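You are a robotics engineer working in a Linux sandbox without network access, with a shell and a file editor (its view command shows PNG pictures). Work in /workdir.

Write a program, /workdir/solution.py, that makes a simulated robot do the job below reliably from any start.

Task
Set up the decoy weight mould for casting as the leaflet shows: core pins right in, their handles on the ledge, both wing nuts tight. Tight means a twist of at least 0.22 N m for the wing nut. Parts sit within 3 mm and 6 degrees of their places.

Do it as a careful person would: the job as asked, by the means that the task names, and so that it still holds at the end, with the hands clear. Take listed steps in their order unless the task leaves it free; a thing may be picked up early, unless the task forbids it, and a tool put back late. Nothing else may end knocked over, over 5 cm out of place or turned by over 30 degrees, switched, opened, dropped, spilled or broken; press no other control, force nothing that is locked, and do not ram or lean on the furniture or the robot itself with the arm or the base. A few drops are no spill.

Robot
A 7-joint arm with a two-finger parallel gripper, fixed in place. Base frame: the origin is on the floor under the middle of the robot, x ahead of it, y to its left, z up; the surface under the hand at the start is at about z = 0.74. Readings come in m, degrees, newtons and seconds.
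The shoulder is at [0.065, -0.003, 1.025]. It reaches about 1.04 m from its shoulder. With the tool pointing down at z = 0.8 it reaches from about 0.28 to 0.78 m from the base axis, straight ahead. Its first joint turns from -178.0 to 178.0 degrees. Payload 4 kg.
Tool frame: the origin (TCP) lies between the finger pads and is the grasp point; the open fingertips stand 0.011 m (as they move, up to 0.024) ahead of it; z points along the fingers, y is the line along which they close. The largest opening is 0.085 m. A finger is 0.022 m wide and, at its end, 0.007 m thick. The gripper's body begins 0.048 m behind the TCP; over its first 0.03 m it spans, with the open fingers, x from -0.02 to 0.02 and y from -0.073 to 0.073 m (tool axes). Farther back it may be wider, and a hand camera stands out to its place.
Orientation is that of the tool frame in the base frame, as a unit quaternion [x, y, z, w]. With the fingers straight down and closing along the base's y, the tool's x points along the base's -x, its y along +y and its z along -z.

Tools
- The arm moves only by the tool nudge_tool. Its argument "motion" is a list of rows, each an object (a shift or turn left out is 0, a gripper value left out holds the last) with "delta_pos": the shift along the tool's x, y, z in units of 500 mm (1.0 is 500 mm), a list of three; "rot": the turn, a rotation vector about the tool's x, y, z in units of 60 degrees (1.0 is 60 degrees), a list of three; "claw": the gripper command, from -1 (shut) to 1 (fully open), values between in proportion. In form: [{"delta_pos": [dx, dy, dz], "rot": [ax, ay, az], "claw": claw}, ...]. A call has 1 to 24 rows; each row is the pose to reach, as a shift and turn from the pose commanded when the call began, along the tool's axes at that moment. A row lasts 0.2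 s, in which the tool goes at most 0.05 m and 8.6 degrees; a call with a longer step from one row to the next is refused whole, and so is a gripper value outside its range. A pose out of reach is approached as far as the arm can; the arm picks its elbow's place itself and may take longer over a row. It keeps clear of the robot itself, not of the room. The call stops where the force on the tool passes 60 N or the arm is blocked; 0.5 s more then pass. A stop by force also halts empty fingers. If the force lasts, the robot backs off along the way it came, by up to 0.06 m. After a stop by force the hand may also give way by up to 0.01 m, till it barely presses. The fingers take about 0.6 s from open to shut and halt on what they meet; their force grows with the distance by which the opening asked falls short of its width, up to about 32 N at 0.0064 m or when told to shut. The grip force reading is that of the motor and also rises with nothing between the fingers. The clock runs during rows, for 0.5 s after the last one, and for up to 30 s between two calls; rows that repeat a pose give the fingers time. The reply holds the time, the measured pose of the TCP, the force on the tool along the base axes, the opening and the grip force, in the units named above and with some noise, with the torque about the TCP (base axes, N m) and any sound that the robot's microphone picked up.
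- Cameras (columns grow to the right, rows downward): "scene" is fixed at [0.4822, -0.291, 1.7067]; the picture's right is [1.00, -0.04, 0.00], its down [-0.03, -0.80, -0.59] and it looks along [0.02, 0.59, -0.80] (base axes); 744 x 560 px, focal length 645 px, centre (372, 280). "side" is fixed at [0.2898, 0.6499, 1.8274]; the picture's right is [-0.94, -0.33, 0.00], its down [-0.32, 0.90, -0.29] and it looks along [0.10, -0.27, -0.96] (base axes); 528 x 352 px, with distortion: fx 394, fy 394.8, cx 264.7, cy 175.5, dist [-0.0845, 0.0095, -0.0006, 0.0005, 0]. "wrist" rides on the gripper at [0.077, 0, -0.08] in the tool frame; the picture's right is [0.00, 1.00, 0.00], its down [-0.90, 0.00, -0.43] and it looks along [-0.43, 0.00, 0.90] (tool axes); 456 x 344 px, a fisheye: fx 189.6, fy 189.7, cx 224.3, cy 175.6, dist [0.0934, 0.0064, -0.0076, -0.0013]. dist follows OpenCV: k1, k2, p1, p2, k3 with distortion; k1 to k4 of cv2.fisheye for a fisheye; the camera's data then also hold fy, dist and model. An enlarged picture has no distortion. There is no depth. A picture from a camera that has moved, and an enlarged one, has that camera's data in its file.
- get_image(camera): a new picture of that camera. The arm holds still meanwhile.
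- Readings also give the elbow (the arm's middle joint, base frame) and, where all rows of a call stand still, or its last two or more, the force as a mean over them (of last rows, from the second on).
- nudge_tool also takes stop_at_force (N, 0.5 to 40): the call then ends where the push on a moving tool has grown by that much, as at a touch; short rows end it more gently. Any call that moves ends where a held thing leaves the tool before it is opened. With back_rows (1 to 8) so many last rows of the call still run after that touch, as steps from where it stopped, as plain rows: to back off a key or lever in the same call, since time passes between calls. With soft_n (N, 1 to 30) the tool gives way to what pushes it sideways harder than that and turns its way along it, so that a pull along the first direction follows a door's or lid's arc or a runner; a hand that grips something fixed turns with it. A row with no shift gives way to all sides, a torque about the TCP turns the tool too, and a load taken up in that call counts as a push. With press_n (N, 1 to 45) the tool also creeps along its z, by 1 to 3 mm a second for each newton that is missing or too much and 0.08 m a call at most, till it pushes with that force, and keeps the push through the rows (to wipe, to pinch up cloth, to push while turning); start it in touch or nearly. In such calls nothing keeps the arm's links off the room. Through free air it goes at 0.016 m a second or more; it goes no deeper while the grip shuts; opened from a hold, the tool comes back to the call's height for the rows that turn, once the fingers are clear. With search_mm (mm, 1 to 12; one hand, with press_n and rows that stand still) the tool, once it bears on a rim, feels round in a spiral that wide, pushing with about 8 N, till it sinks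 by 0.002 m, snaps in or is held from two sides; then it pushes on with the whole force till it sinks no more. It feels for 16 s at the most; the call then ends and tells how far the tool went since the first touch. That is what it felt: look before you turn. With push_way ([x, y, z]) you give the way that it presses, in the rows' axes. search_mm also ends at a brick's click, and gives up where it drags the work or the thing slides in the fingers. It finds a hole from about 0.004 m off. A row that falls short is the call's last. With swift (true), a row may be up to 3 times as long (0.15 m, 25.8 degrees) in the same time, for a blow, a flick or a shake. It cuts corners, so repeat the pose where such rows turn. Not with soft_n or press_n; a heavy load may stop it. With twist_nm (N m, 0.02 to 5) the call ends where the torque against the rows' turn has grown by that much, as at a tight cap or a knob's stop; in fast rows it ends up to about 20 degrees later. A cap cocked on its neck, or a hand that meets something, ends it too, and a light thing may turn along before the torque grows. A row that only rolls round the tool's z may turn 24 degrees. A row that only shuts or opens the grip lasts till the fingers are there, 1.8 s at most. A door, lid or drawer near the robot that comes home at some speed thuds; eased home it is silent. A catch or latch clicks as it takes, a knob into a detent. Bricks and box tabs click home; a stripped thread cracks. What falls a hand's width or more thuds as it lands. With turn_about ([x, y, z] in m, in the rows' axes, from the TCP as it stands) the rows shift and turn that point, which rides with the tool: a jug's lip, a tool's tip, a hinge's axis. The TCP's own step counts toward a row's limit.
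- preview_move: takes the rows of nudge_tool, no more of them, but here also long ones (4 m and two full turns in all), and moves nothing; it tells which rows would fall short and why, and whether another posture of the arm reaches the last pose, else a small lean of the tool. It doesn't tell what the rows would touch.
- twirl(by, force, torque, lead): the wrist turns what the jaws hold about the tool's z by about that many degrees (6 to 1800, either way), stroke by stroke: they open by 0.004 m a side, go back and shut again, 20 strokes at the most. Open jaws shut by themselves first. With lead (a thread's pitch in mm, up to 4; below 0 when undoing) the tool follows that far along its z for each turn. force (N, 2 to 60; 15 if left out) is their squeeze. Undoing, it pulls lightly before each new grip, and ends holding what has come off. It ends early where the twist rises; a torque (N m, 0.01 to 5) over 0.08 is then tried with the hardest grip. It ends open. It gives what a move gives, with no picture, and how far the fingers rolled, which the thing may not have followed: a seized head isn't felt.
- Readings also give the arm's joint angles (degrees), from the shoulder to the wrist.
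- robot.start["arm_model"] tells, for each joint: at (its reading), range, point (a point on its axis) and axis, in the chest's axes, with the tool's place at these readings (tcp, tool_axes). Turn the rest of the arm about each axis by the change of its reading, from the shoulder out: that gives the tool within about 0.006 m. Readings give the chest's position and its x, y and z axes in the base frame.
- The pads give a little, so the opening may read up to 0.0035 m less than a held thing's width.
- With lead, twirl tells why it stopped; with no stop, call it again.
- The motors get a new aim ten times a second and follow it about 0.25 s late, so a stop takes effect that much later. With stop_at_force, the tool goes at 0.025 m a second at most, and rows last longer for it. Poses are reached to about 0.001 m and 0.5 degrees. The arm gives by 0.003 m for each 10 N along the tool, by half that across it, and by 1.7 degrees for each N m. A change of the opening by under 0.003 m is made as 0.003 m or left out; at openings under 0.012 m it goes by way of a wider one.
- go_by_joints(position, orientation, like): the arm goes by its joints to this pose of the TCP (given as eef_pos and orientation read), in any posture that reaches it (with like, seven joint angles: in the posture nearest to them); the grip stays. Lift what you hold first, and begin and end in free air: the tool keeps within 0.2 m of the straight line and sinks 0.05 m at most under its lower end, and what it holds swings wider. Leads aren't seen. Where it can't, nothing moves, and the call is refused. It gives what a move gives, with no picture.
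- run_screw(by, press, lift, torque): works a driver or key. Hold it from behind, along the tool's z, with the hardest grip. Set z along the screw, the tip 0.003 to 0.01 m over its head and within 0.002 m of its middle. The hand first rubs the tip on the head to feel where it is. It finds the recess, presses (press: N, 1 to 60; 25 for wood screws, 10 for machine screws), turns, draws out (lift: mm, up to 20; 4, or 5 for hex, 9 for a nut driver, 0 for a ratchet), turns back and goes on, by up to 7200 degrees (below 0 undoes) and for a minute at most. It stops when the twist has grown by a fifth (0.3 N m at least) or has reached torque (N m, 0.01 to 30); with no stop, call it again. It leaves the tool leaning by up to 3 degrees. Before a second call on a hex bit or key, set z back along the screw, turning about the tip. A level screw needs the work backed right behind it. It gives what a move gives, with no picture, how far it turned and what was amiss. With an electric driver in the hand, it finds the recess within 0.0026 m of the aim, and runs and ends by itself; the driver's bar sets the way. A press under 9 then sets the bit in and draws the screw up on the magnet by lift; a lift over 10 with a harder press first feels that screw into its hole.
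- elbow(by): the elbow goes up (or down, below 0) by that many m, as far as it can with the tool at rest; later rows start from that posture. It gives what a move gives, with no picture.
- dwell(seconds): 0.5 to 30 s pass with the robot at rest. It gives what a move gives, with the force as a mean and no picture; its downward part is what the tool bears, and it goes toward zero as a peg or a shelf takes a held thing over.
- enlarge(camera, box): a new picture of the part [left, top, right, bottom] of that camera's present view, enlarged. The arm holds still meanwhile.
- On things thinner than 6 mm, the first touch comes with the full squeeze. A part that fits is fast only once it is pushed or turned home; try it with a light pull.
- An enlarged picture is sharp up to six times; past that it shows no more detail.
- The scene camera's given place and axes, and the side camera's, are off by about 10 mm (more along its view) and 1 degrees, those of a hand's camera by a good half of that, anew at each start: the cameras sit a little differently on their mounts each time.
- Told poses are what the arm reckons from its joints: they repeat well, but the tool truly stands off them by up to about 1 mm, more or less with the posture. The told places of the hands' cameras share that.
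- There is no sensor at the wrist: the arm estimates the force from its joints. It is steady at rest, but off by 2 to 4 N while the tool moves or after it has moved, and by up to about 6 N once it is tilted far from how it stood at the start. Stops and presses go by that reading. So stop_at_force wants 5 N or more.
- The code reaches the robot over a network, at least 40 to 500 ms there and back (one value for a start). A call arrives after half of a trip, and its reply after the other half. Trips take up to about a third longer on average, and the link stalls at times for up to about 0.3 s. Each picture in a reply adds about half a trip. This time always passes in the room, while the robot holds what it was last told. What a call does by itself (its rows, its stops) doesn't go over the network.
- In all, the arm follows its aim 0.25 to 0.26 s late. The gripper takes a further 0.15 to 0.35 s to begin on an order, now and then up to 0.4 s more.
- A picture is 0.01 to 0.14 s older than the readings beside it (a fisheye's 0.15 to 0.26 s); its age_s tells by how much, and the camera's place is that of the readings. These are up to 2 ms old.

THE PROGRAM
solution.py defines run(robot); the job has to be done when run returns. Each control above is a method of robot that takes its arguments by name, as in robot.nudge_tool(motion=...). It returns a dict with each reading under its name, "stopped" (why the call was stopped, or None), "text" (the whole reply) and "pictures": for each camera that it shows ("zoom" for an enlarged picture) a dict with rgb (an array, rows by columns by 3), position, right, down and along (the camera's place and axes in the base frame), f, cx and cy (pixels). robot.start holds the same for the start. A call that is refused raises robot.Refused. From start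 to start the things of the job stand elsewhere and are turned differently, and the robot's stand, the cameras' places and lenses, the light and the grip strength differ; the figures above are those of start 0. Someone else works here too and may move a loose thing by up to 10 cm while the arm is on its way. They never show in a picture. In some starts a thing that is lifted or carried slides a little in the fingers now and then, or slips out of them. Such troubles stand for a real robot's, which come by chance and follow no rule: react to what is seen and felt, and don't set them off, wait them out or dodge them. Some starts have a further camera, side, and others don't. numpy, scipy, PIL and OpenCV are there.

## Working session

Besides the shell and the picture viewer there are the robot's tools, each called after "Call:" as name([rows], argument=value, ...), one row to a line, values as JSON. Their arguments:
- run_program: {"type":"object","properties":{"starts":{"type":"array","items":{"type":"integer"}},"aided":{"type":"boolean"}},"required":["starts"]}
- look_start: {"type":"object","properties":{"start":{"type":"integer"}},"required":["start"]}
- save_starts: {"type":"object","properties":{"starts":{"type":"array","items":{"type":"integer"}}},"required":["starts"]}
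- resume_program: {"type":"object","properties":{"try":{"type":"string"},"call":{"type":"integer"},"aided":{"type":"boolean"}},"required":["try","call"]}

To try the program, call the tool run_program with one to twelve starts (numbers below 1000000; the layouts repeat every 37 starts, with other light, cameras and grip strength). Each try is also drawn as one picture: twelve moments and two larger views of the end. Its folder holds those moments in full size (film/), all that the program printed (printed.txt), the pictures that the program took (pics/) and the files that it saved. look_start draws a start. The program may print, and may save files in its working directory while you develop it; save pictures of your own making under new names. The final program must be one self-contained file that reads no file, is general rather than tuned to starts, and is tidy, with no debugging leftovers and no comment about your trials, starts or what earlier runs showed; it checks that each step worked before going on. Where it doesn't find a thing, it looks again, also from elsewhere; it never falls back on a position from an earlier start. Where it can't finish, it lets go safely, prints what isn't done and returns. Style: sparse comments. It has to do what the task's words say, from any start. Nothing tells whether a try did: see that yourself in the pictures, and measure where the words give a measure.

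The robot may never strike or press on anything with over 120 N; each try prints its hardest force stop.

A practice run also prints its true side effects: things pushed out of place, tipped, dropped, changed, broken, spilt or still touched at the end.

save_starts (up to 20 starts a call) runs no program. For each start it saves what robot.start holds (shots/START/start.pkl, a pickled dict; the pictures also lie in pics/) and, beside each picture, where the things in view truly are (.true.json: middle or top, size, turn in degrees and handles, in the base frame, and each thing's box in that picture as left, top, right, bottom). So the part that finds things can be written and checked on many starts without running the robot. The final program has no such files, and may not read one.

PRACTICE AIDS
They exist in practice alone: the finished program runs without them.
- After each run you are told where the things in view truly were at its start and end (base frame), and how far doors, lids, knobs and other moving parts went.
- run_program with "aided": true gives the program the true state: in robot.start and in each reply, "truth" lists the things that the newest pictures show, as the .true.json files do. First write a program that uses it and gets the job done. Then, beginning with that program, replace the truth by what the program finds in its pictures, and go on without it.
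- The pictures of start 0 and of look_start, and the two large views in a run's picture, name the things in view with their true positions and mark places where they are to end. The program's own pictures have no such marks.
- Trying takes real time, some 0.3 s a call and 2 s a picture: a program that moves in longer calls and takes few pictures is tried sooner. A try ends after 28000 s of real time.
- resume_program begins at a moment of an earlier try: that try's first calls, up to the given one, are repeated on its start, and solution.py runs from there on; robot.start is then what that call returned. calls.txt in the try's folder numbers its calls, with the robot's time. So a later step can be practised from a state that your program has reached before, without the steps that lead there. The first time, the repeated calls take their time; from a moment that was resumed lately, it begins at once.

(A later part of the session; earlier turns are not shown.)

```bash
cd /workdir && cat src/g_cell.py
```

```text
class Cell:
    """The arm, and what it has seen of the bench."""

    def __init__(self, robot):
        self.arm = Arm(robot)
        self.bench = BENCH
        self.base = self.leaflet = self.grey = None
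        self.things = []
        self.held, self.inside, self.squeezed = None, None, 0.0
        self.lost = self.before = None
        self.setbacks = 0
        self.spots = np.zeros((0, 3))
        self.most_strain, self.dice = STRAIN, np.random.default_rng(0)

    def solids(self, but=None):
        return [solid for thing in self.things if thing not in (but, self.held) for solid in thing.shape()]

    def balls(self, *widths):
        """Spheres that fill the hand and what it holds."""
        balls = [hand_balls(width) for width in widths]
        if self.held is not None:
            balls += [solid.at(self.inside).balls() for solid in self.held.solids]
        return np.vstack(balls)

    def level(self, point, but=None):
        """The height of what lies under a point."""
        line = np.array([*point[:2], self.bench]) + np.arange(0, 0.05, 0.0005)[:, None] * EZ
        solids = [s for t in self.things if t is not but and isinstance(t, (Base, Block, Top)) for s in t.shape()]
        return max([self.bench] + [z for solid in solids for z in line[solid.distance(line) < 0, 2]])

    def risky(self, poses):
        """Which of the poses are over the mould or near the bench's front edge."""
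        places = self.base.pose.local([pose.p for pose in poses])
        return (self.base.solids[0].distance(places * [1, 1, 0] - 0.02 * EZ) < 0.02) | (places[:, 1] < -0.23)

    def way(self, goal, width):
        """Rows to the pose by a free way. What is held goes slowly and low, and little of the way over the mould."""
        arm, solids = self.arm, self.solids()
        balls = self.balls(arm.width, width or arm.width)
        floor, margin, step = (0.017, 0.012, 0.01) if self.held else (0.045, 0.018, 0.04)
        joint = arm.reply['joint angles'][6] * DEG
        roll = joint + wrap(attitude(arm.pose)[1] - joint)
        ends, options = [arm.pose, goal], []
        tight = clearance(ends, balls, solids) - 0.001
        for bow in (0, 0.05, -0.05, 0.1, 0.18, 0.28):
            poses = route(arm.pose, goal, roll, bow)
            above = clearance(poses, balls, [], self.bench + floor)
            poses = [pose.shifted(-z * EZ) for pose, z in zip(poses, above if self.held else np.minimum(above, 0))]
            wanted = [min(margin, *(t + 0.5 * apart(pose.p, end.p) for t, end in zip(tight, ends))) for pose in poses]
            rise = lifted(poses, balls, solids, np.array(wanted), [end.p[2] for end in ends])
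            cost = np.sum(0.003 + rise + (0.05 * self.risky(poses) if self.held else 0))
            options.append((cost, [within_reach(pose.shifted(z * EZ)) for pose, z in zip(poses, rise)]))
            if not self.held and rise.max() < 0.05:
                break
        poses = min(options, key=lambda option: option[0])[1]
        dbg('travel gap', np.round([o[0] for o in options], 2), 'top', max(p.p[2] for p in poses) - self.bench)  #DBG
        legs = [[arm.pose, poses[0]], poses, [poses[-1], goal]]
        return [pose for leg, size in zip(legs, (0.6, 1, 0.6)) if leg is poses or gap_between(*leg) > 0.002
                for pose in spaced(leg, size * step)[1:] + leg[-1:]] + [goal]

    def travel(self, goal, width=None):
        arm = self.arm
        arm.mend_posture()
        for attempt in range(2):
            poses = self.way(goal, width)
            if width is not None:
                arm.set_claw(width)
            arm.rows(poses)
            self.keep()
            if arm.is_at(goal):
                return
            if arm.stopped or arm.force[2] > 8:
                break
            arm.plain_posture()
        arm.rise(0.03, loaded=True)
        raise Trouble('the arm was stopped on its way')

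    def keep(self):
        """Raises if what was held has left the fingers."""
        arm, thing = self.arm, self.held
        if thing is not None and arm.width < max(self.squeezed - 0.005, 0.002):
            self.held, self.lost = None, (getattr(thing, 'kind', type(thing)), arm.pose.p)
            self.forget(thing)
            arm.rise(0.04, rest=8)
            raise Trouble(f'a {thing.name} slipped out of the fingers')

    def forget(self, thing):
        self.things = [other for other in self.things if other is not thing]

    def viewpoint(self, point, distance, roll=0.0):
        """A free tool pose whose camera sees the point from about straight above, or None."""
        out, solids, balls = bearing(point - SHOULDER), self.solids(), self.balls(OPEN)
        sight = CAM_AT + distance * np.array([-np.sin(12 * DEG), 0, np.cos(12 * DEG)])
        options = itertools.product((0, 6, 12, 18, 24, 32, 40, 50, 60, -10, -20), (0, 30, -30, 60, -60, 90, -90))
        for lean, extra in sorted(options, key=lambda o: abs(o[0]) + abs(o[1]) / 2):
            R = downward(out + roll + extra * DEG, lean * DEG * np.cross(heading(out), EZ))
            pose = Pose(point - R @ sight, R)
            if (reachable(pose, REACH - 0.005) and abs(attitude(pose)[1]) < 160 * DEG
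                    and clearance([pose], balls, solids, self.bench + 0.025)[0] > 0.015):
                return pose
        return None

    def view(self, point, distance, half, roll=0.0):
        for extra in (0, 0.03, 0.07):
            pose = self.viewpoint(point, distance + extra, roll)
            if pose is not None:
                self.travel(pose, OPEN)
                return self.arm.look(point, half)
        return None

    def glimpses(self):
        """Wide views in which to seek the mould: by the fixed camera, then by the hand's from high up."""
        arm = self.arm
        height, width = arm.robot.start['pictures']['scene']['rgb'].shape[:2]
        yield View(arm.picture('scene', [0, 0, width, height]))
        start = bearing(arm.pose.p - SHOULDER)
        for step in (0, -35, 35, -70, 70):
            out = heading(start + step * DEG)
            self.travel(Pose(SHOULDER + 0.45 * out + 0.05 * EZ, downward(bearing(out), 20 * DEG * np.cross(out, EZ))))
            yield arm.look(SHOULDER * [1, 1, 0] + 0.62 * out + BENCH * EZ, 0.4)

    def find_mould(self):
        self.arm.plain_posture()
        for view in self.glimpses():
            score, pose = spot_base(view, [0.3, 0, BENCH + FACE], 0.75, 0.005, np.arange(0, 360, 7.5) * DEG)
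            dbg('base', score, pose.p)  #DBG
            if score < 0.3:
                continue
            base = self.base = Base(pose)
            base.pose, _ = fit_pose([view], base.outline, pose, [0.005, 0.005, 0, 0, 0, 0.08], (4, 3, 2, 2))
            score, foot = spot_leaflet(view, base.pose)
            foot = base.pose.inv() * foot if score > 0.2 else flat([0, 0.14, -FACE])
            self.leaflet = Leaflet(base.pose * foot)
            self.things = [base, self.leaflet]
            base.done = self.leaflet.done = True
            if self.calibrate(foot):
                return
        raise Trouble('the mould was not found')

    def calibrate(self, foot):
        """Finds the mould's pose and the hand camera's error from views of the mould and of the finger pads."""
        arm, base, guess, views, found = self.arm, self.base, self.base.pose, [], []
        sigma = np.array([0.005] * 3 + [0.01] * 3 + [0.05, 0.05, 0.002, 0.001, 0.001, 0.1])
        marks = base.outline(EZ)[::8, :3]

        def misfit(x):
            for v in views:
                v.correct(x[:6])
            points = guess.nudged(x[6:])(marks)
            return np.concatenate([x / sigma] + [(v.px(points) - uv).ravel() for v, uv in zip(views, found)])

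        def adopt(x):
            arm.fix, base.pose = x[:6], guess.nudged(x[6:])
            self.leaflet.pose, self.bench = base.pose * foot, base.pose.p[2] - FACE

        for distance, roll in ((0.25, 0), (0.19, -80), (0.19, 80), (0.17, 0)):
            view = self.view(base.pose.p, distance, 0.125 if views else 0.16, roll * DEG)
            if view is None:
                continue
            yaws = bearing(base.pose.R[:, 0]) + np.arange(-9, 10, 1.5) * DEG
            start = base.pose if views else spot_base(view, base.pose.p, 0.22, 0.002, yaws)[1]
            fits = [snap(view, base.outline, start.shifted(rise * EZ), [0.004, 0.004, 0.006, 0.01, 0.01, 0.02], 0.014)
                    for rise in (0, -0.007, 0.007)]
            pose, share = max(fits, key=lambda fit: fit[1])
            dbg('base view', [round(f[1], 2) for f in fits], pose.p)  #DBG
            if share > 0.5:
                views.append(view)
                found.append(view.px(pose(marks)))
                x = least_squares(misfit, np.zeros(12), x_scale=sigma).x
                adopt(x)
            elif not views:
                return False
        if len(views) < 3:
            return False
        face = base.pose(frame(0.1, 0.021, 0, 0.01)[:, :3])
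        self.grey = np.median(views[-1].sample(tones(views[-1]), views[-1].px(face)), 0)
        self.travel(self.viewpoint(base.pose([0, -0.1, 0]), 0.2) or arm.pose, 0.026)
        arm.grip(0.026)
        hand = arm.look(arm.pose([0.011, 0, 0.003]), 0.03)
        pads = placed(pads_outline(arm.width), hand.tool)
        shapes = [base.outline(base.pose.local(v.cam.p)) for v in views]

        def outlines(x):
            for v in views + [hand]:
                v.correct(x[:6])
            return [placed(s, guess.nudged(x[6:])) for s in shapes] + [pads]

        best = 0.5, x
        for rise in (0, -0.0015, 0.0015, -0.003, 0.003):
            start = x + np.r_[-rise * CAM_AXES[2], 0, 0, 0, 0, 0, rise, 0, 0, 0]
            y, _ = fit_edges(views + [hand], outlines, sigma, (6, 4, 3, 2, 2), start)
            offset, strength = hand.seek(*traced(hand, pads), 3)
            best = max(best, (np.mean((np.abs(offset) < 1.5) & (strength > 3)), y), key=lambda pair: pair[0])
            dbg('fix', best[0], np.round(y * 1e3, 1))  #DBG
            if best[0] > 0.8:
                break
        adopt(best[1])
        return True

    def stations(self):
        """Points of the bench over which to look, in the order of a round that begins near the mould."""
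        mould, order = self.base.pose, [self.arm.pose.p]
        points = mould([[x, y, -FACE] for y in (-0.16, 0.06, 0.28, -0.38) for x in np.arange(-2, 3) * 0.22])
        sheet = self.leaflet.pose.local(points)
        points = [p for p, q in zip(points, sheet) if 0.27 < apart(p, SHOULDER) < 1.05
                  and (q[1] < 0.02 or abs(q[0]) > Leaflet.half)]
        while points:
            points.sort(key=lambda p: apart(p, order[-1]) + 2 * max(apart(p, mould.p), 0.3)
                        + (abs(mould.local(p)[1] + 0.05) > 0.2))
            order.append(points.pop(0))
        return order[1:]

    def loose(self, kind):
        return [thing for thing in self.things if isinstance(thing, kind) and not thing.done]

    def missing(self, kind):
        return kind.count - sum(isinstance(thing, kind) and thing.done for thing in self.things)

    def scan(self, view, middle, half):
        """Brings the list of loose things up to date from a view; gives those that it shows."""
        maps, eye, fresh = colours(view, self.grey), view.cam.p, []
        cover = fingers(view.tool, self.arm.width) + [s for thing in self.things if thing.done for s in thing.shape()]
        ground = np.maximum(maps['wood'], view.covered(cover, 0.002))
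        for kind in KINDS:
            found = []
            for index in range(len(kind.rests) if self.missing(kind) else 0):
                for thing in spot(view, maps, kind, index, self.bench, middle, 1.4 * half):
                    around = view.px(arc(thing.middle(), 1.3 * kind.size + 0.012, 24)[:, :3])
                    around = around[view.inside(around)]
                    if (len(around) >= 8 and view.sample(ground, around).mean() > 0.45
                            and not hidden(thing.middle(), eye, cover, 0.004)):
                        self.settle(thing, eye)
                        rate(thing, view, maps)
                        found.append(thing)
            for old in self.loose(kind):
                if view.inside(view.px(old.middle()), 45) and not hidden(old.middle(), eye, cover, 0.004):
                    old.score = 0
            for thing in sorted(found, key=lambda t: 0.1 * t.rest - t.score):
                twins = [t for t in self.loose(kind) if apart(t.middle(), thing.middle()) < max(0.018, 1.5 * kind.size)]
                if thing.score < DOUBTFUL or hidden(thing.middle(), eye, cover, 0.002) or any(t in fresh for t in twins):
                    continue
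                if kind is not Block:
                    cover += thing.shape()
                if all(twin.score < thing.score for twin in twins):
                    self.things = [t for t in self.things if t not in twins] + [thing]
                    fresh.append(thing)
            least = np.inf if not self.missing(kind) else CERTAIN if self.enough(kind) else 0
            self.things = [t for t in self.things if t not in self.loose(kind) or t.score > least]
        self.note_spots(view, maps['wood'], middle)
        dbg('scan', view.n, [(t.name, t.rest, np.round(t.parts, 2).tolist(), _err(self, t)) for t in fresh])  #DBG
        return [thing for thing in fresh if thing in self.things]

    def note_spots(self, view, wood, middle):
        """Keeps the points within easy reach where the view shows bare bench all round."""
        grid = np.array([[*(np.round(middle[:2] / 0.03) + ij) * 0.03, self.bench]
                         for ij in itertools.product(range(-5, 6), repeat=2)])
        uv = view.px(grid[:, None] + circles((0.012, 0), (0.03, 0), (0.05, 0), n=12)[:, :3])
        bare = (view.sample(wood, uv) * view.inside(uv)).mean(1) > 0.93
        handy = [p for p in grid[bare] if 0.36 < apart(p, SHOULDER) < 0.67]
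        self.spots = np.unique(np.vstack([self.spots] + handy), axis=0)

    def settle(self, thing, eye):
        """Slides a thing along its line of sight onto what it lies on."""
        if isinstance(thing, (Top, Block)):
            return
        rise = self.level(thing.middle()) - self.bench
        if rise and not thing.rest and isinstance(thing, (Pin, Cup)):
            rise -= 0.009
        sight = eye - thing.pose(thing.height * EZ)
        thing.pose = thing.pose.shifted(sight * rise / sight[2])

    def enough(self, kind):
        return sum(thing.score > CERTAIN for thing in self.loose(kind)) >= self.missing(kind)

    def survey(self):
        """Looks over the bench till all things are known."""
        for point in self.stations():
            if all(map(self.enough, KINDS)):
                return
            view = self.view(point, 0.3, 0.15)
            if view is not None:
                self.scan(view, point, 0.15)

    def overview(self):
        return self.view(self.base.pose([0, -0.01, 0]), 0.25, 0.15)

    def patch(self, kind, view, near, reach, before=None):
        """Points of the largest patch within reach of a point that looks like the kind but is no known thing, or None.

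        On the mould, steel shows only as a change from a view before.
        """
        maps, steel = colours(view, self.grey), kind.colour == 'steel'
        ground = [thing for thing in self.things if thing.done and thing is not self.leaflet]
        mould = view.covered([solid for thing in ground for solid in thing.shape()], 0.003)
        mask = maps[kind.colour] > 0.5
        if steel:
            mask = np.where(mould, before is not None and changed(view, before, self.base.pose.p[2]), mask)
        known = [self.leaflet] + [t for t in self.things if not t.done and (steel or not isinstance(t, Block))]
        known += [t for t in ground if not steel and (t.colour == kind.colour or isinstance(t, Cup))]
        mask &= ~view.covered([s for thing in known for s in thing.shape()] + fingers(view.tool, self.arm.width), 0.002)
        scale = view.f / np.linalg.norm(view.cam.p - near)
        mask = mask.astype(np.uint8)
        for step, size in ((cv2.MORPH_OPEN, 0.001), (cv2.MORPH_CLOSE, 0.005), (cv2.MORPH_OPEN, 0.003)):
            disc = cv2.getStructuringElement(cv2.MORPH_ELLIPSE, (int(size * scale) | 1,) * 2)
            mask = cv2.morphologyEx(mask, step, disc)
        count, labels, stats, centres = cv2.connectedComponentsWithStats(mask)
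        bench = np.maximum(maps['wood'], mould | view.covered(self.solids(), 0.003))
        for i in sorted(range(1, count), key=lambda i: -stats[i, cv2.CC_STAT_AREA]):
            level = self.bench
            for _ in range(2):
                level = self.level(view.hit(centres[i], level + 0.008))
            points = view.hit(np.argwhere(labels == i)[::5, ::-1], level + 0.008)
            middle = points.mean(0)
            area = stats[i, cv2.CC_STAT_AREA] * (view.cam.local(middle)[2] / view.f) ** 2
            around = view.sample(bench, view.px(arc(middle, 1.3 * kind.size + 0.02, 24)[:, :3]))
            if (kind.area / 2.5 < area < kind.area * 2.5 and apart(middle, near) < reach and around.mean() > 0.7
                    and view.inside(centres[i], 0.012 * scale)):
                dbg('patch', view.n, kind.name, round(area * 1e6), middle)  #DBG
                dbg_mark(view, points)  #DBG
                return points
        return None
```

```bash
cd /workdir && cat src/a_head.py src/c_things.py; cat build.py; cat dev/ed.py; cat dev/sum.sh dev/log.sh
```

```text
"""Sets up the decoy weight mould: guide pins, core pins, top, collars, wing nuts, pouring cups."""
import itertools
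from collections import namedtuple

import cv2
import numpy as np
from scipy.optimize import least_squares
from scipy.spatial.transform import Rotation

EX, EY, EZ = np.eye(3)
PAIR = np.array([-1.0, 1.0])
DEG = np.pi / 180

# Robot, in m. Hand measures are in the tool frame.
SHOULDER, BODY = np.array([0.06, 0.0, 1.025]), (-0.08, 0.0)
UPPER_ARM, FOREARM, HAND = 0.4208, 0.3143, 0.3095
REACH, STRAIN = 0.730, 0.742
OPEN = 0.085
CAM_AT = np.array([0.077, 0.0, -0.08])
CAM_AXES = Rotation.from_matrix([[0, -0.9027, -0.4304], [1, 0, 0], [0, -0.4304, 0.9027]]).as_matrix()
BENCH = 0.74

# Mould, from the middle of the lower half's face: x along it, y away from the ledge.
FACE = 0.026
PIN_HOLES = np.array([[-0.070, 0.014, 0], [0.070, -0.014, 0]])
STUDS = np.array([[-0.092, 0, 0], [0.092, 0, 0]])
STUD_TOP = 0.038
CAVITIES = np.outer([-0.048, -0.016, 0.016, 0.048], EX)
TOP_THICK = 0.022
PITCH, TIGHT = 0.00125, 0.22

# Scores of a match by colours and edges, out of 2.
DOUBTFUL, CERTAIN = 1.15, 1.35


class Trouble(Exception):
    pass


def wrap(angle, period=2 * np.pi):
    return (angle + period / 2) % period - period / 2


def unit(v):
    return v / max(np.linalg.norm(v), 1e-12)


def turn(vector):
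    return Rotation.from_rotvec(vector).as_matrix()


def rotvec(R):
    return Rotation.from_matrix(R).as_rotvec()


def heading(angle):
    return np.array([np.cos(angle), np.sin(angle), 0.0])


def bearing(v):
    return np.arctan2(v[1], v[0])


def apart(a, b):
    return np.hypot(a[0] - b[0], a[1] - b[1])


def lattice(xs, ys, zs):
    return np.array(list(itertools.product(xs, ys, zs)), float)


def swing(a, b):
    """The smallest rotation vector that takes direction a to direction b."""
    axis = np.cross(a, b)
    return unit(axis) * np.arctan2(np.linalg.norm(axis), np.dot(a, b))


class Pose:
    def __init__(self, p, R=None):
        self.p = np.array(p, float)
        self.R = np.eye(3) if R is None else R

    def __call__(self, points):
        return np.asarray(points) @ self.R.T + self.p

    def __mul__(self, other):
        return Pose(self(other.p), self.R @ other.R)

    def inv(self):
        return Pose(-self.p @ self.R, self.R.T)

    def local(self, points):
        return (np.asarray(points) - self.p) @ self.R

    def shifted(self, by):
        return Pose(self.p + by, self.R)

    def nudged(self, x):
        return Pose(self.p + x[:3], turn(x[3:6]) @ self.R)


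def between(a, b, share):
    return a.nudged(np.r_[b.p - a.p, rotvec(b.R @ a.R.T)] * share)


def angle_between(a, b):
    return np.linalg.norm(rotvec(b.R @ a.R.T))


def flat(p, yaw=0.0):
    return Pose(p, turn(yaw * EZ))


def downward(yaw, lean=(0, 0, 0)):
    """Tool axes with the fingers down and the camera's side towards yaw, then leant."""
    return turn(np.array(lean, float)) @ turn(yaw * EZ) @ np.diag([1.0, -1.0, -1.0])
class Solid:
    """A box, or with taper a cone's stump about z, whose radius grows by that much for each m of height."""

    def __init__(self, pose, half, taper=None):
        self.pose, self.half, self.taper = pose, np.array(half), taper

    def at(self, pose):
        return Solid(pose * self.pose, self.half, self.taper)

    def distance(self, points):
        q = self.pose.local(points)
        d = np.abs(q) - self.half
        if self.taper is not None:
            radius = self.half[0] + self.taper * q[..., 2].clip(*self.half[2] * PAIR)
            d[..., 0], d[..., 1] = np.hypot(q[..., 0], q[..., 1]) - radius, -1
        return np.linalg.norm(np.maximum(d, 0), axis=-1) + np.minimum(d.max(-1), 0)

    def balls(self):
        """Spheres (x, y, z, radius) that fill it."""
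        r = max(self.half.min(), 0.0025)
        steps = [np.linspace(r - h, h - r, int(2 * (h - r) / r + 1.9)) if h > r else [0] for h in self.half]
        centres = self.pose(lattice(*steps))
        return np.c_[centres, np.full(len(centres), 1.15 * r)]

    def corners(self, margin):
        x, y, z = self.half + margin
        if self.taper is None:
            return self.pose(lattice(x * PAIR, y * PAIR, z * PAIR))
        return self.pose(circles(*[(x + self.taper * h, h) for h in z * PAIR], n=12)[:, :3])

    def flanks(self, eye, n=8):
        """The two straight edges that a round solid shows to the eye."""
        e = self.pose.local(eye)
        cosine = (self.half[0] + self.taper * e[2]) / max(np.hypot(*e[:2]), 1e-6)
        if abs(cosine) > 0.9:
            return np.zeros((0, 6))
        ends = [[(self.half[0] + self.taper * z) * heading(bearing(e) + a) + z * EZ for z in self.half[2] * PAIR]
                for a in np.arccos(cosine) * PAIR]
        return placed(np.vstack([segment(a, b, n) for a, b in ends]), self.pose)


def box(x, y, z0, z1, at=(0, 0)):
    return Solid(Pose([*at, (z0 + z1) / 2]), [x, y, (z1 - z0) / 2])


def cone(r0, r1, z0, z1, at=(0, 0)):
    return Solid(Pose([*at, (z0 + z1) / 2]), [(r0 + r1) / 2, (r0 + r1) / 2, (z1 - z0) / 2], (r1 - r0) / (z1 - z0))


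def circles(*sizes, n=24):
    return np.vstack([arc(z * EZ, r, n) for r, z in sizes])


def polyline(corners, step):
    return np.vstack([segment(a, b, int(np.linalg.norm(np.subtract(b, a)) / step) + 1)
                      for a, b in zip(corners, corners[1:])])


def frame(x, y, z, step):
    return polyline([[x, y, z], [-x, y, z], [-x, -y, z], [x, -y, z], [x, y, z]], step)


def unhidden(edges, eye, solids):
    """The edges that no solid hides from the eye."""
    way = eye - edges[:, :3]
    way /= np.linalg.norm(way, axis=1, keepdims=True)
    rays = edges[:, None, :3] + way[:, None] * np.geomspace(0.001, 0.07, 22)[:, None]
    free = np.ones(len(edges), bool)
    for solid in solids:
        free[free] = solid.distance(rays[free]).min(1) > -0.0002
    return edges[free]


def lying(height, tilt=90, axis=EY):
    return Pose(height * EZ, turn(tilt * DEG * axis))


# A way that a thing can lie: its pose over the bench, the turn in degrees after which it looks alike, and the
# marks that it shows, as (colour, points).
Rest = namedtuple('Rest', 'pose period marks')
# Where the fingers take a thing, its width there, and how far the fingertips pass that point.
Hold = namedtuple('Hold', 'point width past')


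class Thing:
    """A thing on the bench. Its origin lies under its middle as it stands upright.

    places: where its kind goes on the mould, turned by any multiple of spin. entry: how far above its place it
    first meets the mould. sure: the share of its outline that must lie on edges for it to count as seen.
    size: its rough radius. area: what it covers from above. roll: the hand's best roll when fitting it.
    play: how far from its place it may be seen.
    """
    name, colour, count, solids, rests, rims = '', 'steel', 0, [], [], np.zeros((0, 6))
    round, axis, size, height, roll, most_lean, play = True, 0, 0.0, 0.0, 0.0, np.pi, 0.003

    def __init__(self, pose, rest=0, score=0.0):
        self.pose, self.rest, self.score = pose, rest, score
        self.share, self.done = 0.0, False

    def shape(self):
        return [solid.at(self.pose) for solid in self.solids]

    def middle(self):
        return self.pose(self.height / 2 * EZ)

    def outline(self, eye):
        flanks = [solid.flanks(eye) for solid in self.solids if solid.taper is not None]
        return unhidden(np.vstack([self.rims] + flanks), eye, self.solids)

    def caught(self, width):
        return -0.0045 < width - self.hold.width < 0.002


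class Pin(Thing):
    name, count = 'guide pin', 2
    size, height, area, sure = 0.005, 0.032, 0.0003, 0.32
    places, spin, entry = PIN_HOLES - 0.016 * EZ, 15, 0.016
    hold = Hold(0.025 * EZ, 0.0098, 0.006)
    solids = [cone(0.0049, 0.0049, 0.0012, 0.0308)]
    rims = circles((0.0037, 0.032), (0.0049, 0.0308), (0.0049, 0.0012), (0.0037, 0))
    rests = [
        Rest(lying(0, 0), 0, [('grey', circles((0.0022, 0.032), n=6)), ('-grey', circles((0.008, 0.032), n=12))]),
        Rest(lying(0.0049), 180, [('grey', segment([-0.0049, 0, 0.003], [-0.0049, 0, 0.029], 10)),
                                  ('-grey', lattice([0], [0], [-0.009, -0.007, -0.005, 0.037, 0.039, 0.041])),
                                  ('-grey', lattice([0], 0.009 * PAIR, np.linspace(0.0032, 0.0288, 5)))])]


class Core(Thing):
    name, count, colour, round, axis = 'core pin', 4, 'red', False, 1
    size, height, area, sure, play = 0.02, 0.016, 0.00055, 0.45, 0.002
    places, spin, entry = CAVITIES + [0, -0.0447, -0.008], 360, 0.008
    hold = Hold(0.008 * EZ, 0.016, 0.005)
    solids = [box(0.008, 0.018, 0.002, 0.014), box(0.006, 0.016, 0, 0.016),
              cone(0.0025, 0.0025, 0.018, 0.073).at(lying(0.008, -90, EX))]
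    rims = np.vstack([frame(0.006, 0.016, 0.016, 0.003)] + [frame(0.008, 0.018, z, 0.003) for z in (0.014, 0.002)])
    rests = [Rest(lying(0, 0), 360, [('red', frame(0.005, 0.015, 0.015, 0.005)),
                                     ('-red', frame(0.013, 0.023, 0.01, 0.008)),
                                     ('steel', segment([0, 0.024, 0.009], [0, 0.068, 0.009]))])]


class Top(Thing):
    name, count, round, most_lean = 'mould top', 1, False, 25 * DEG
    size, height, area, sure = 0.06, TOP_THICK, 0.01, 0.45
    places, spin, entry = np.zeros((1, 3)), 180, STUD_TOP
    hold = Hold(0.017 * EZ, 0.052, 0.006)
    solids = [box(0.105, 0.026, 0, TOP_THICK)]
    rims = np.vstack([frame(0.1046, 0.0257, TOP_THICK, 0.006)]
                     + [arc(hole + TOP_THICK * EZ, r, 20) for holes, r in
                        ((PIN_HOLES, 0.0053), (STUDS, 0.0047), (CAVITIES, 0.0062)) for hole in holes])
    rests = [Rest(lying(0, 0), 180, [('grey', frame(0.101, 0.022, TOP_THICK, 0.015)),
                                     ('-grey', frame(0.11, 0.031, TOP_THICK, 0.015))])]


class Collar(Thing):
    name, count, colour = 'brass collar', 2, 'brass'
    size, height, area, sure = 0.011, 0.008, 0.00035, 0.32
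    places, spin, entry = STUDS + TOP_THICK * EZ, 15, STUD_TOP - TOP_THICK
    hold = Hold(0.004 * EZ, 0.022, 0.003)
    solids = [cone(0.011, 0.011, 0.0004, 0.0076)]
    rims = circles((0.0052, 0.008), (0.0108, 0.0078), (0.011, 0.0004), n=32)
    rests = [Rest(lying(0, 0), 0, [('brass', circles((0.0082, 0.008), n=12)),
                                   ('-brass', circles((0.016, 0.005), n=12))])]


class Nut(Thing):
    name, count, round, roll, most_lean = 'wing nut', 2, False, 80 * DEG, 9 * DEG
    size, height, area, sure = 0.018, 0.02, 0.00035, 0.36
    places, spin, entry = STUDS + 0.03 * EZ, 15, STUD_TOP - 0.03
    hub, tips = Hold(0.006 * EZ, 0.016, 0.0045), Hold(0.014 * EZ, 0.039, 0.005)
    solids = [cone(0.0085, 0.007, 0, 0.012), box(0.0155, 0.002, 0.006, 0.0115)] + [
        box(0.003, 0.001, 0.013, 0.019, (x, 0)) for x in 0.0165 * PAIR]
    wing = [(0.008, 0.0037), (0.0155, 0.0065), (0.0196, 0.014), (0.0183, 0.0193), (0.014, 0.02), (0.0075, 0.0123)]
    rims = circles((0.007, 0.012), (0.00425, 0.012), (0.0085, 0))
    rests = [
        Rest(lying(0, 0), 180, [
            ('steel', circles((0.0056, 0.012), n=10)),
            ('-steel', circles((0.0015, 0.012), n=3)),
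            ('-steel', np.vstack([arc(0.012 * EZ, 0.012, 4, a, a + 2) for a in (0.57, 3.71)])),
            ('steel', lattice([-0.017, -0.015, 0.015, 0.017], [0], [0.0197]))]),
        Rest(lying(0.0084, 97, EX), 360, [
            ('steel', lattice(0.002 * PAIR, [0.007], [0.002, 0.006, 0.01])),
            ('steel', np.vstack([lattice(x * PAIR, [0.002], [z])
                                 for x, z in ((0.011, 0.009), (0.015, 0.012), (0.016, 0.017))])),
            ('-steel', lattice([-0.005, 0, 0.005], [0], [0.018])),
            ('-steel', lattice([-0.018, -0.013, 0.013, 0.018], [0], [0]))])]

    @property
    def hold(self):
        return self.tips if self.rest else self.hub

    def outline(self, eye):
        wings = [polyline([[s * r, y, z] for r, z in self.wing[first:]], 0.002) for s in PAIR
                 for y, first in ((np.sign(eye[1]) * 0.0019, 0), (-np.sign(eye[1]) * 0.0017, 2))]
        return np.vstack([Thing.outline(self, eye), unhidden(np.vstack(wings), eye, self.solids[:1])])


class Cup(Thing):
    name, count, colour = 'pouring cup', 4, 'copper'
    size, height, area, sure = 0.013, 0.03, 0.0006, 0.38
    places, spin, entry = CAVITIES + 0.0135 * EZ, 15, 0.0085
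    hold = Hold(0.024 * EZ, 0.0255, 0.007)
    solids = [cone(0.0058, 0.0058, 0, 0.008), cone(0.011, 0.0131, 0.008, 0.03)]
    rims = circles((0.0131, 0.03), (0.0111, 0.03), (0.011, 0.008), (0.0058, 0), n=32)
    rests = [
        Rest(lying(0, 0), 0, [('copper', circles((0.005, 0.03), (0.0105, 0.03), n=12)),
                              ('-copper', circles((0.017, 0.027), n=16))]),
        Rest(lying(0.0103, 84.5), 360, [('copper', lattice([0], [-0.008, 0, 0.008], [0.011, 0.019, 0.027])),
                                        ('copper', segment([0, -0.005, 0.002], [0, 0.005, 0.002], 3)),
                                        ('-copper', lattice([0], 0.012 * PAIR, [0, 0.002])),
                                        ('-copper', lattice([0], 0.017 * PAIR, [0.0133, 0.02, 0.0267]))])]


class Block(Thing):
    name, count, round = 'pin block', 1, False
    size, height, sure = 0.06, 0.013, 0.3
    solids = [box(0.1, 0.0425, 0, 0.013)]
    rims = frame(0.1, 0.0425, 0.013, 0.006)
    rests = [Rest(lying(0, 0), 180, [('pale', frame(0.096, 0.038, 0.013, 0.015)),
                                     ('-pale', frame(0.105, 0.047, 0.013, 0.015))])]


class Stray(Thing):
    """A thing that lies awry, known only by the patch that it covers; the fingers close across yaw."""
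    round = False

    def __init__(self, kind, patch, yaw):
        middle = flat(patch.mean(0), yaw)
        x, y, _ = middle.local(patch).T
        low, high = np.percentile(y[np.abs(x) < 0.012], (1, 99))
        super().__init__(middle * Pose([0, (low + high) / 2, -0.008]))
        length = 0.075 if kind is Core else np.abs(x).max()
        self.kind, self.name, self.hold = kind, kind.name, Hold(0.008 * EZ, high - low, 0.007)
        self.solids = [box(length, max(np.abs(y).max(), 0.01), -0.3 * length, 0.02)]

    def caught(self, width):
        return width > 0.003


class Base(Thing):
    """The mould's lower half; its origin is the middle of its face."""
    solids = [box(0.13, 0.0565, -FACE, -0.018, (0, -0.0155)), box(0.105, 0.026, -0.018, 0),
              box(0.066, 0.0195, -0.018, -0.008, (0, -0.0465))]
    solids += [cone(0.004, 0.004, 0, STUD_TOP, stud[:2]) for stud in STUDS]
    rims = np.vstack([arc(hole, 0.0051, 24) for hole in PIN_HOLES] + [arc(s + STUD_TOP * EZ, 0.003, 16) for s in STUDS]
                     + [arc([x, y, -0.0165], 0.00435, 12) for x in 0.119 * PAIR for y in (-0.061, 0.033)]
                     + [arc(c, r, 8, -1.1, 1.1, 0.017) for c in CAVITIES for r in 0.011 * PAIR])

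    def outline(self, eye):
        edges = [self.rims]
        for s in PAIR:
            if s * eye[0] < 0.09:
                edges += [segment([s * 0.1046, -0.023, 0], [s * 0.1046, 0.023, 0], 10),
                          segment([s * 0.13, -0.068, -0.0194], [s * 0.13, 0.037, -0.0194], 10)]
            if s * eye[1] < 0.015:
                edges += [segment([-0.1, s * 0.0257, 0], [0.1, s * 0.0257, 0], 30)]
        return np.vstack(edges)


class Leaflet(Thing):
    """Its origin is the middle of its foot."""
    half, slant = 0.21, 0.297 * np.array([0, np.sin(30 * DEG), np.cos(30 * DEG)])
    solids = [Solid(Pose(slant / 2, turn(-30 * DEG * EX)) * Pose([0, 0.03, 0]), [0.215, 0.034, 0.152]),
              box(0.215, 0.11, -0.005, 0.005, (0, 0.11))]


KINDS = Top, Block, Core, Cup, Collar, Nut, Pin
import sys,glob,re
mode=sys.argv[1] if len(sys.argv)>1 else 'dbg'
s='\n\n'.join(open(f).read().strip('\n')+'\n' for f in sorted(glob.glob('/workdir/src/*.py')))
if mode=='final':
    s=''.join(l for l in s.splitlines(True) if '#DBG' not in l)
else:
    s+='\n\n'+open('/workdir/dev/dbg.py').read()
    if mode=='exp': s+='\n\n'+open(sys.argv[2]).read()
open('/workdir/solution.py','w').write(s)
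open('/workdir/dev/sol.py','w').write(s)
compile(s,'solution.py','exec')
def edit(p,pairs):
    p='/workdir/src/'+p; s=open(p).read()
    for a,b in pairs:
        if isinstance(a,tuple):
            i=s.index(a[0]); j=s.index(a[1],i) if a[1] else len(s); s=s[:i]+b+s[j:]
        else:
            assert s.count(a)==1,(p,a,s.count(a)); s=s.replace(a,b)
    open(p,'w').write(s)
#!/bin/bash
# usage: sum.sh RUN  -- troubles and oddities of each start of a run
for d in /workdir/runs/$(printf %03d $1)_start*; do echo "== $(basename $d) $(tail -1 $d/say.txt | cut -d']' -f1)] $(tail -1 $d/printed.txt | cut -c1-120)"
grep -E "TROUBLE|draw|stopped in|thud|crack|lean -?[1-9]|twist.* [3-6]$" $d/say.txt | grep -v "force on the tool changed" | sed -E 's/ t[0-9]+ r[0-9]+\]/]/; s/ to \[[^]]*\]//; s/ T \[[^]]*\]//; s/ q \[[^]]*\]//' | cut -c1-${W:-150} | head -${N:-25}; done
#!/bin/bash
# usage: log.sh RUN:START [from_call] [to_call]  -- compact log
d=$(ls -d /workdir/runs/$(printf %03d ${1%%:*})_start${1##*:}); 
awk -v a=${2:-0} -v b=${3:-99999} '{c=substr($1,3)+0} c>=a&&c<=b' $d/say.txt | grep -v 'travel gap' | sed -E 's/ t[0-9]+ r[0-9]+\]/]/; s/ to \[[^]]*\]//; s/ T \[[^]]*\]//; s/ q \[[^]]*\]//; s/stop_at_force/saf/' | cut -c1-${W:-190}
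```

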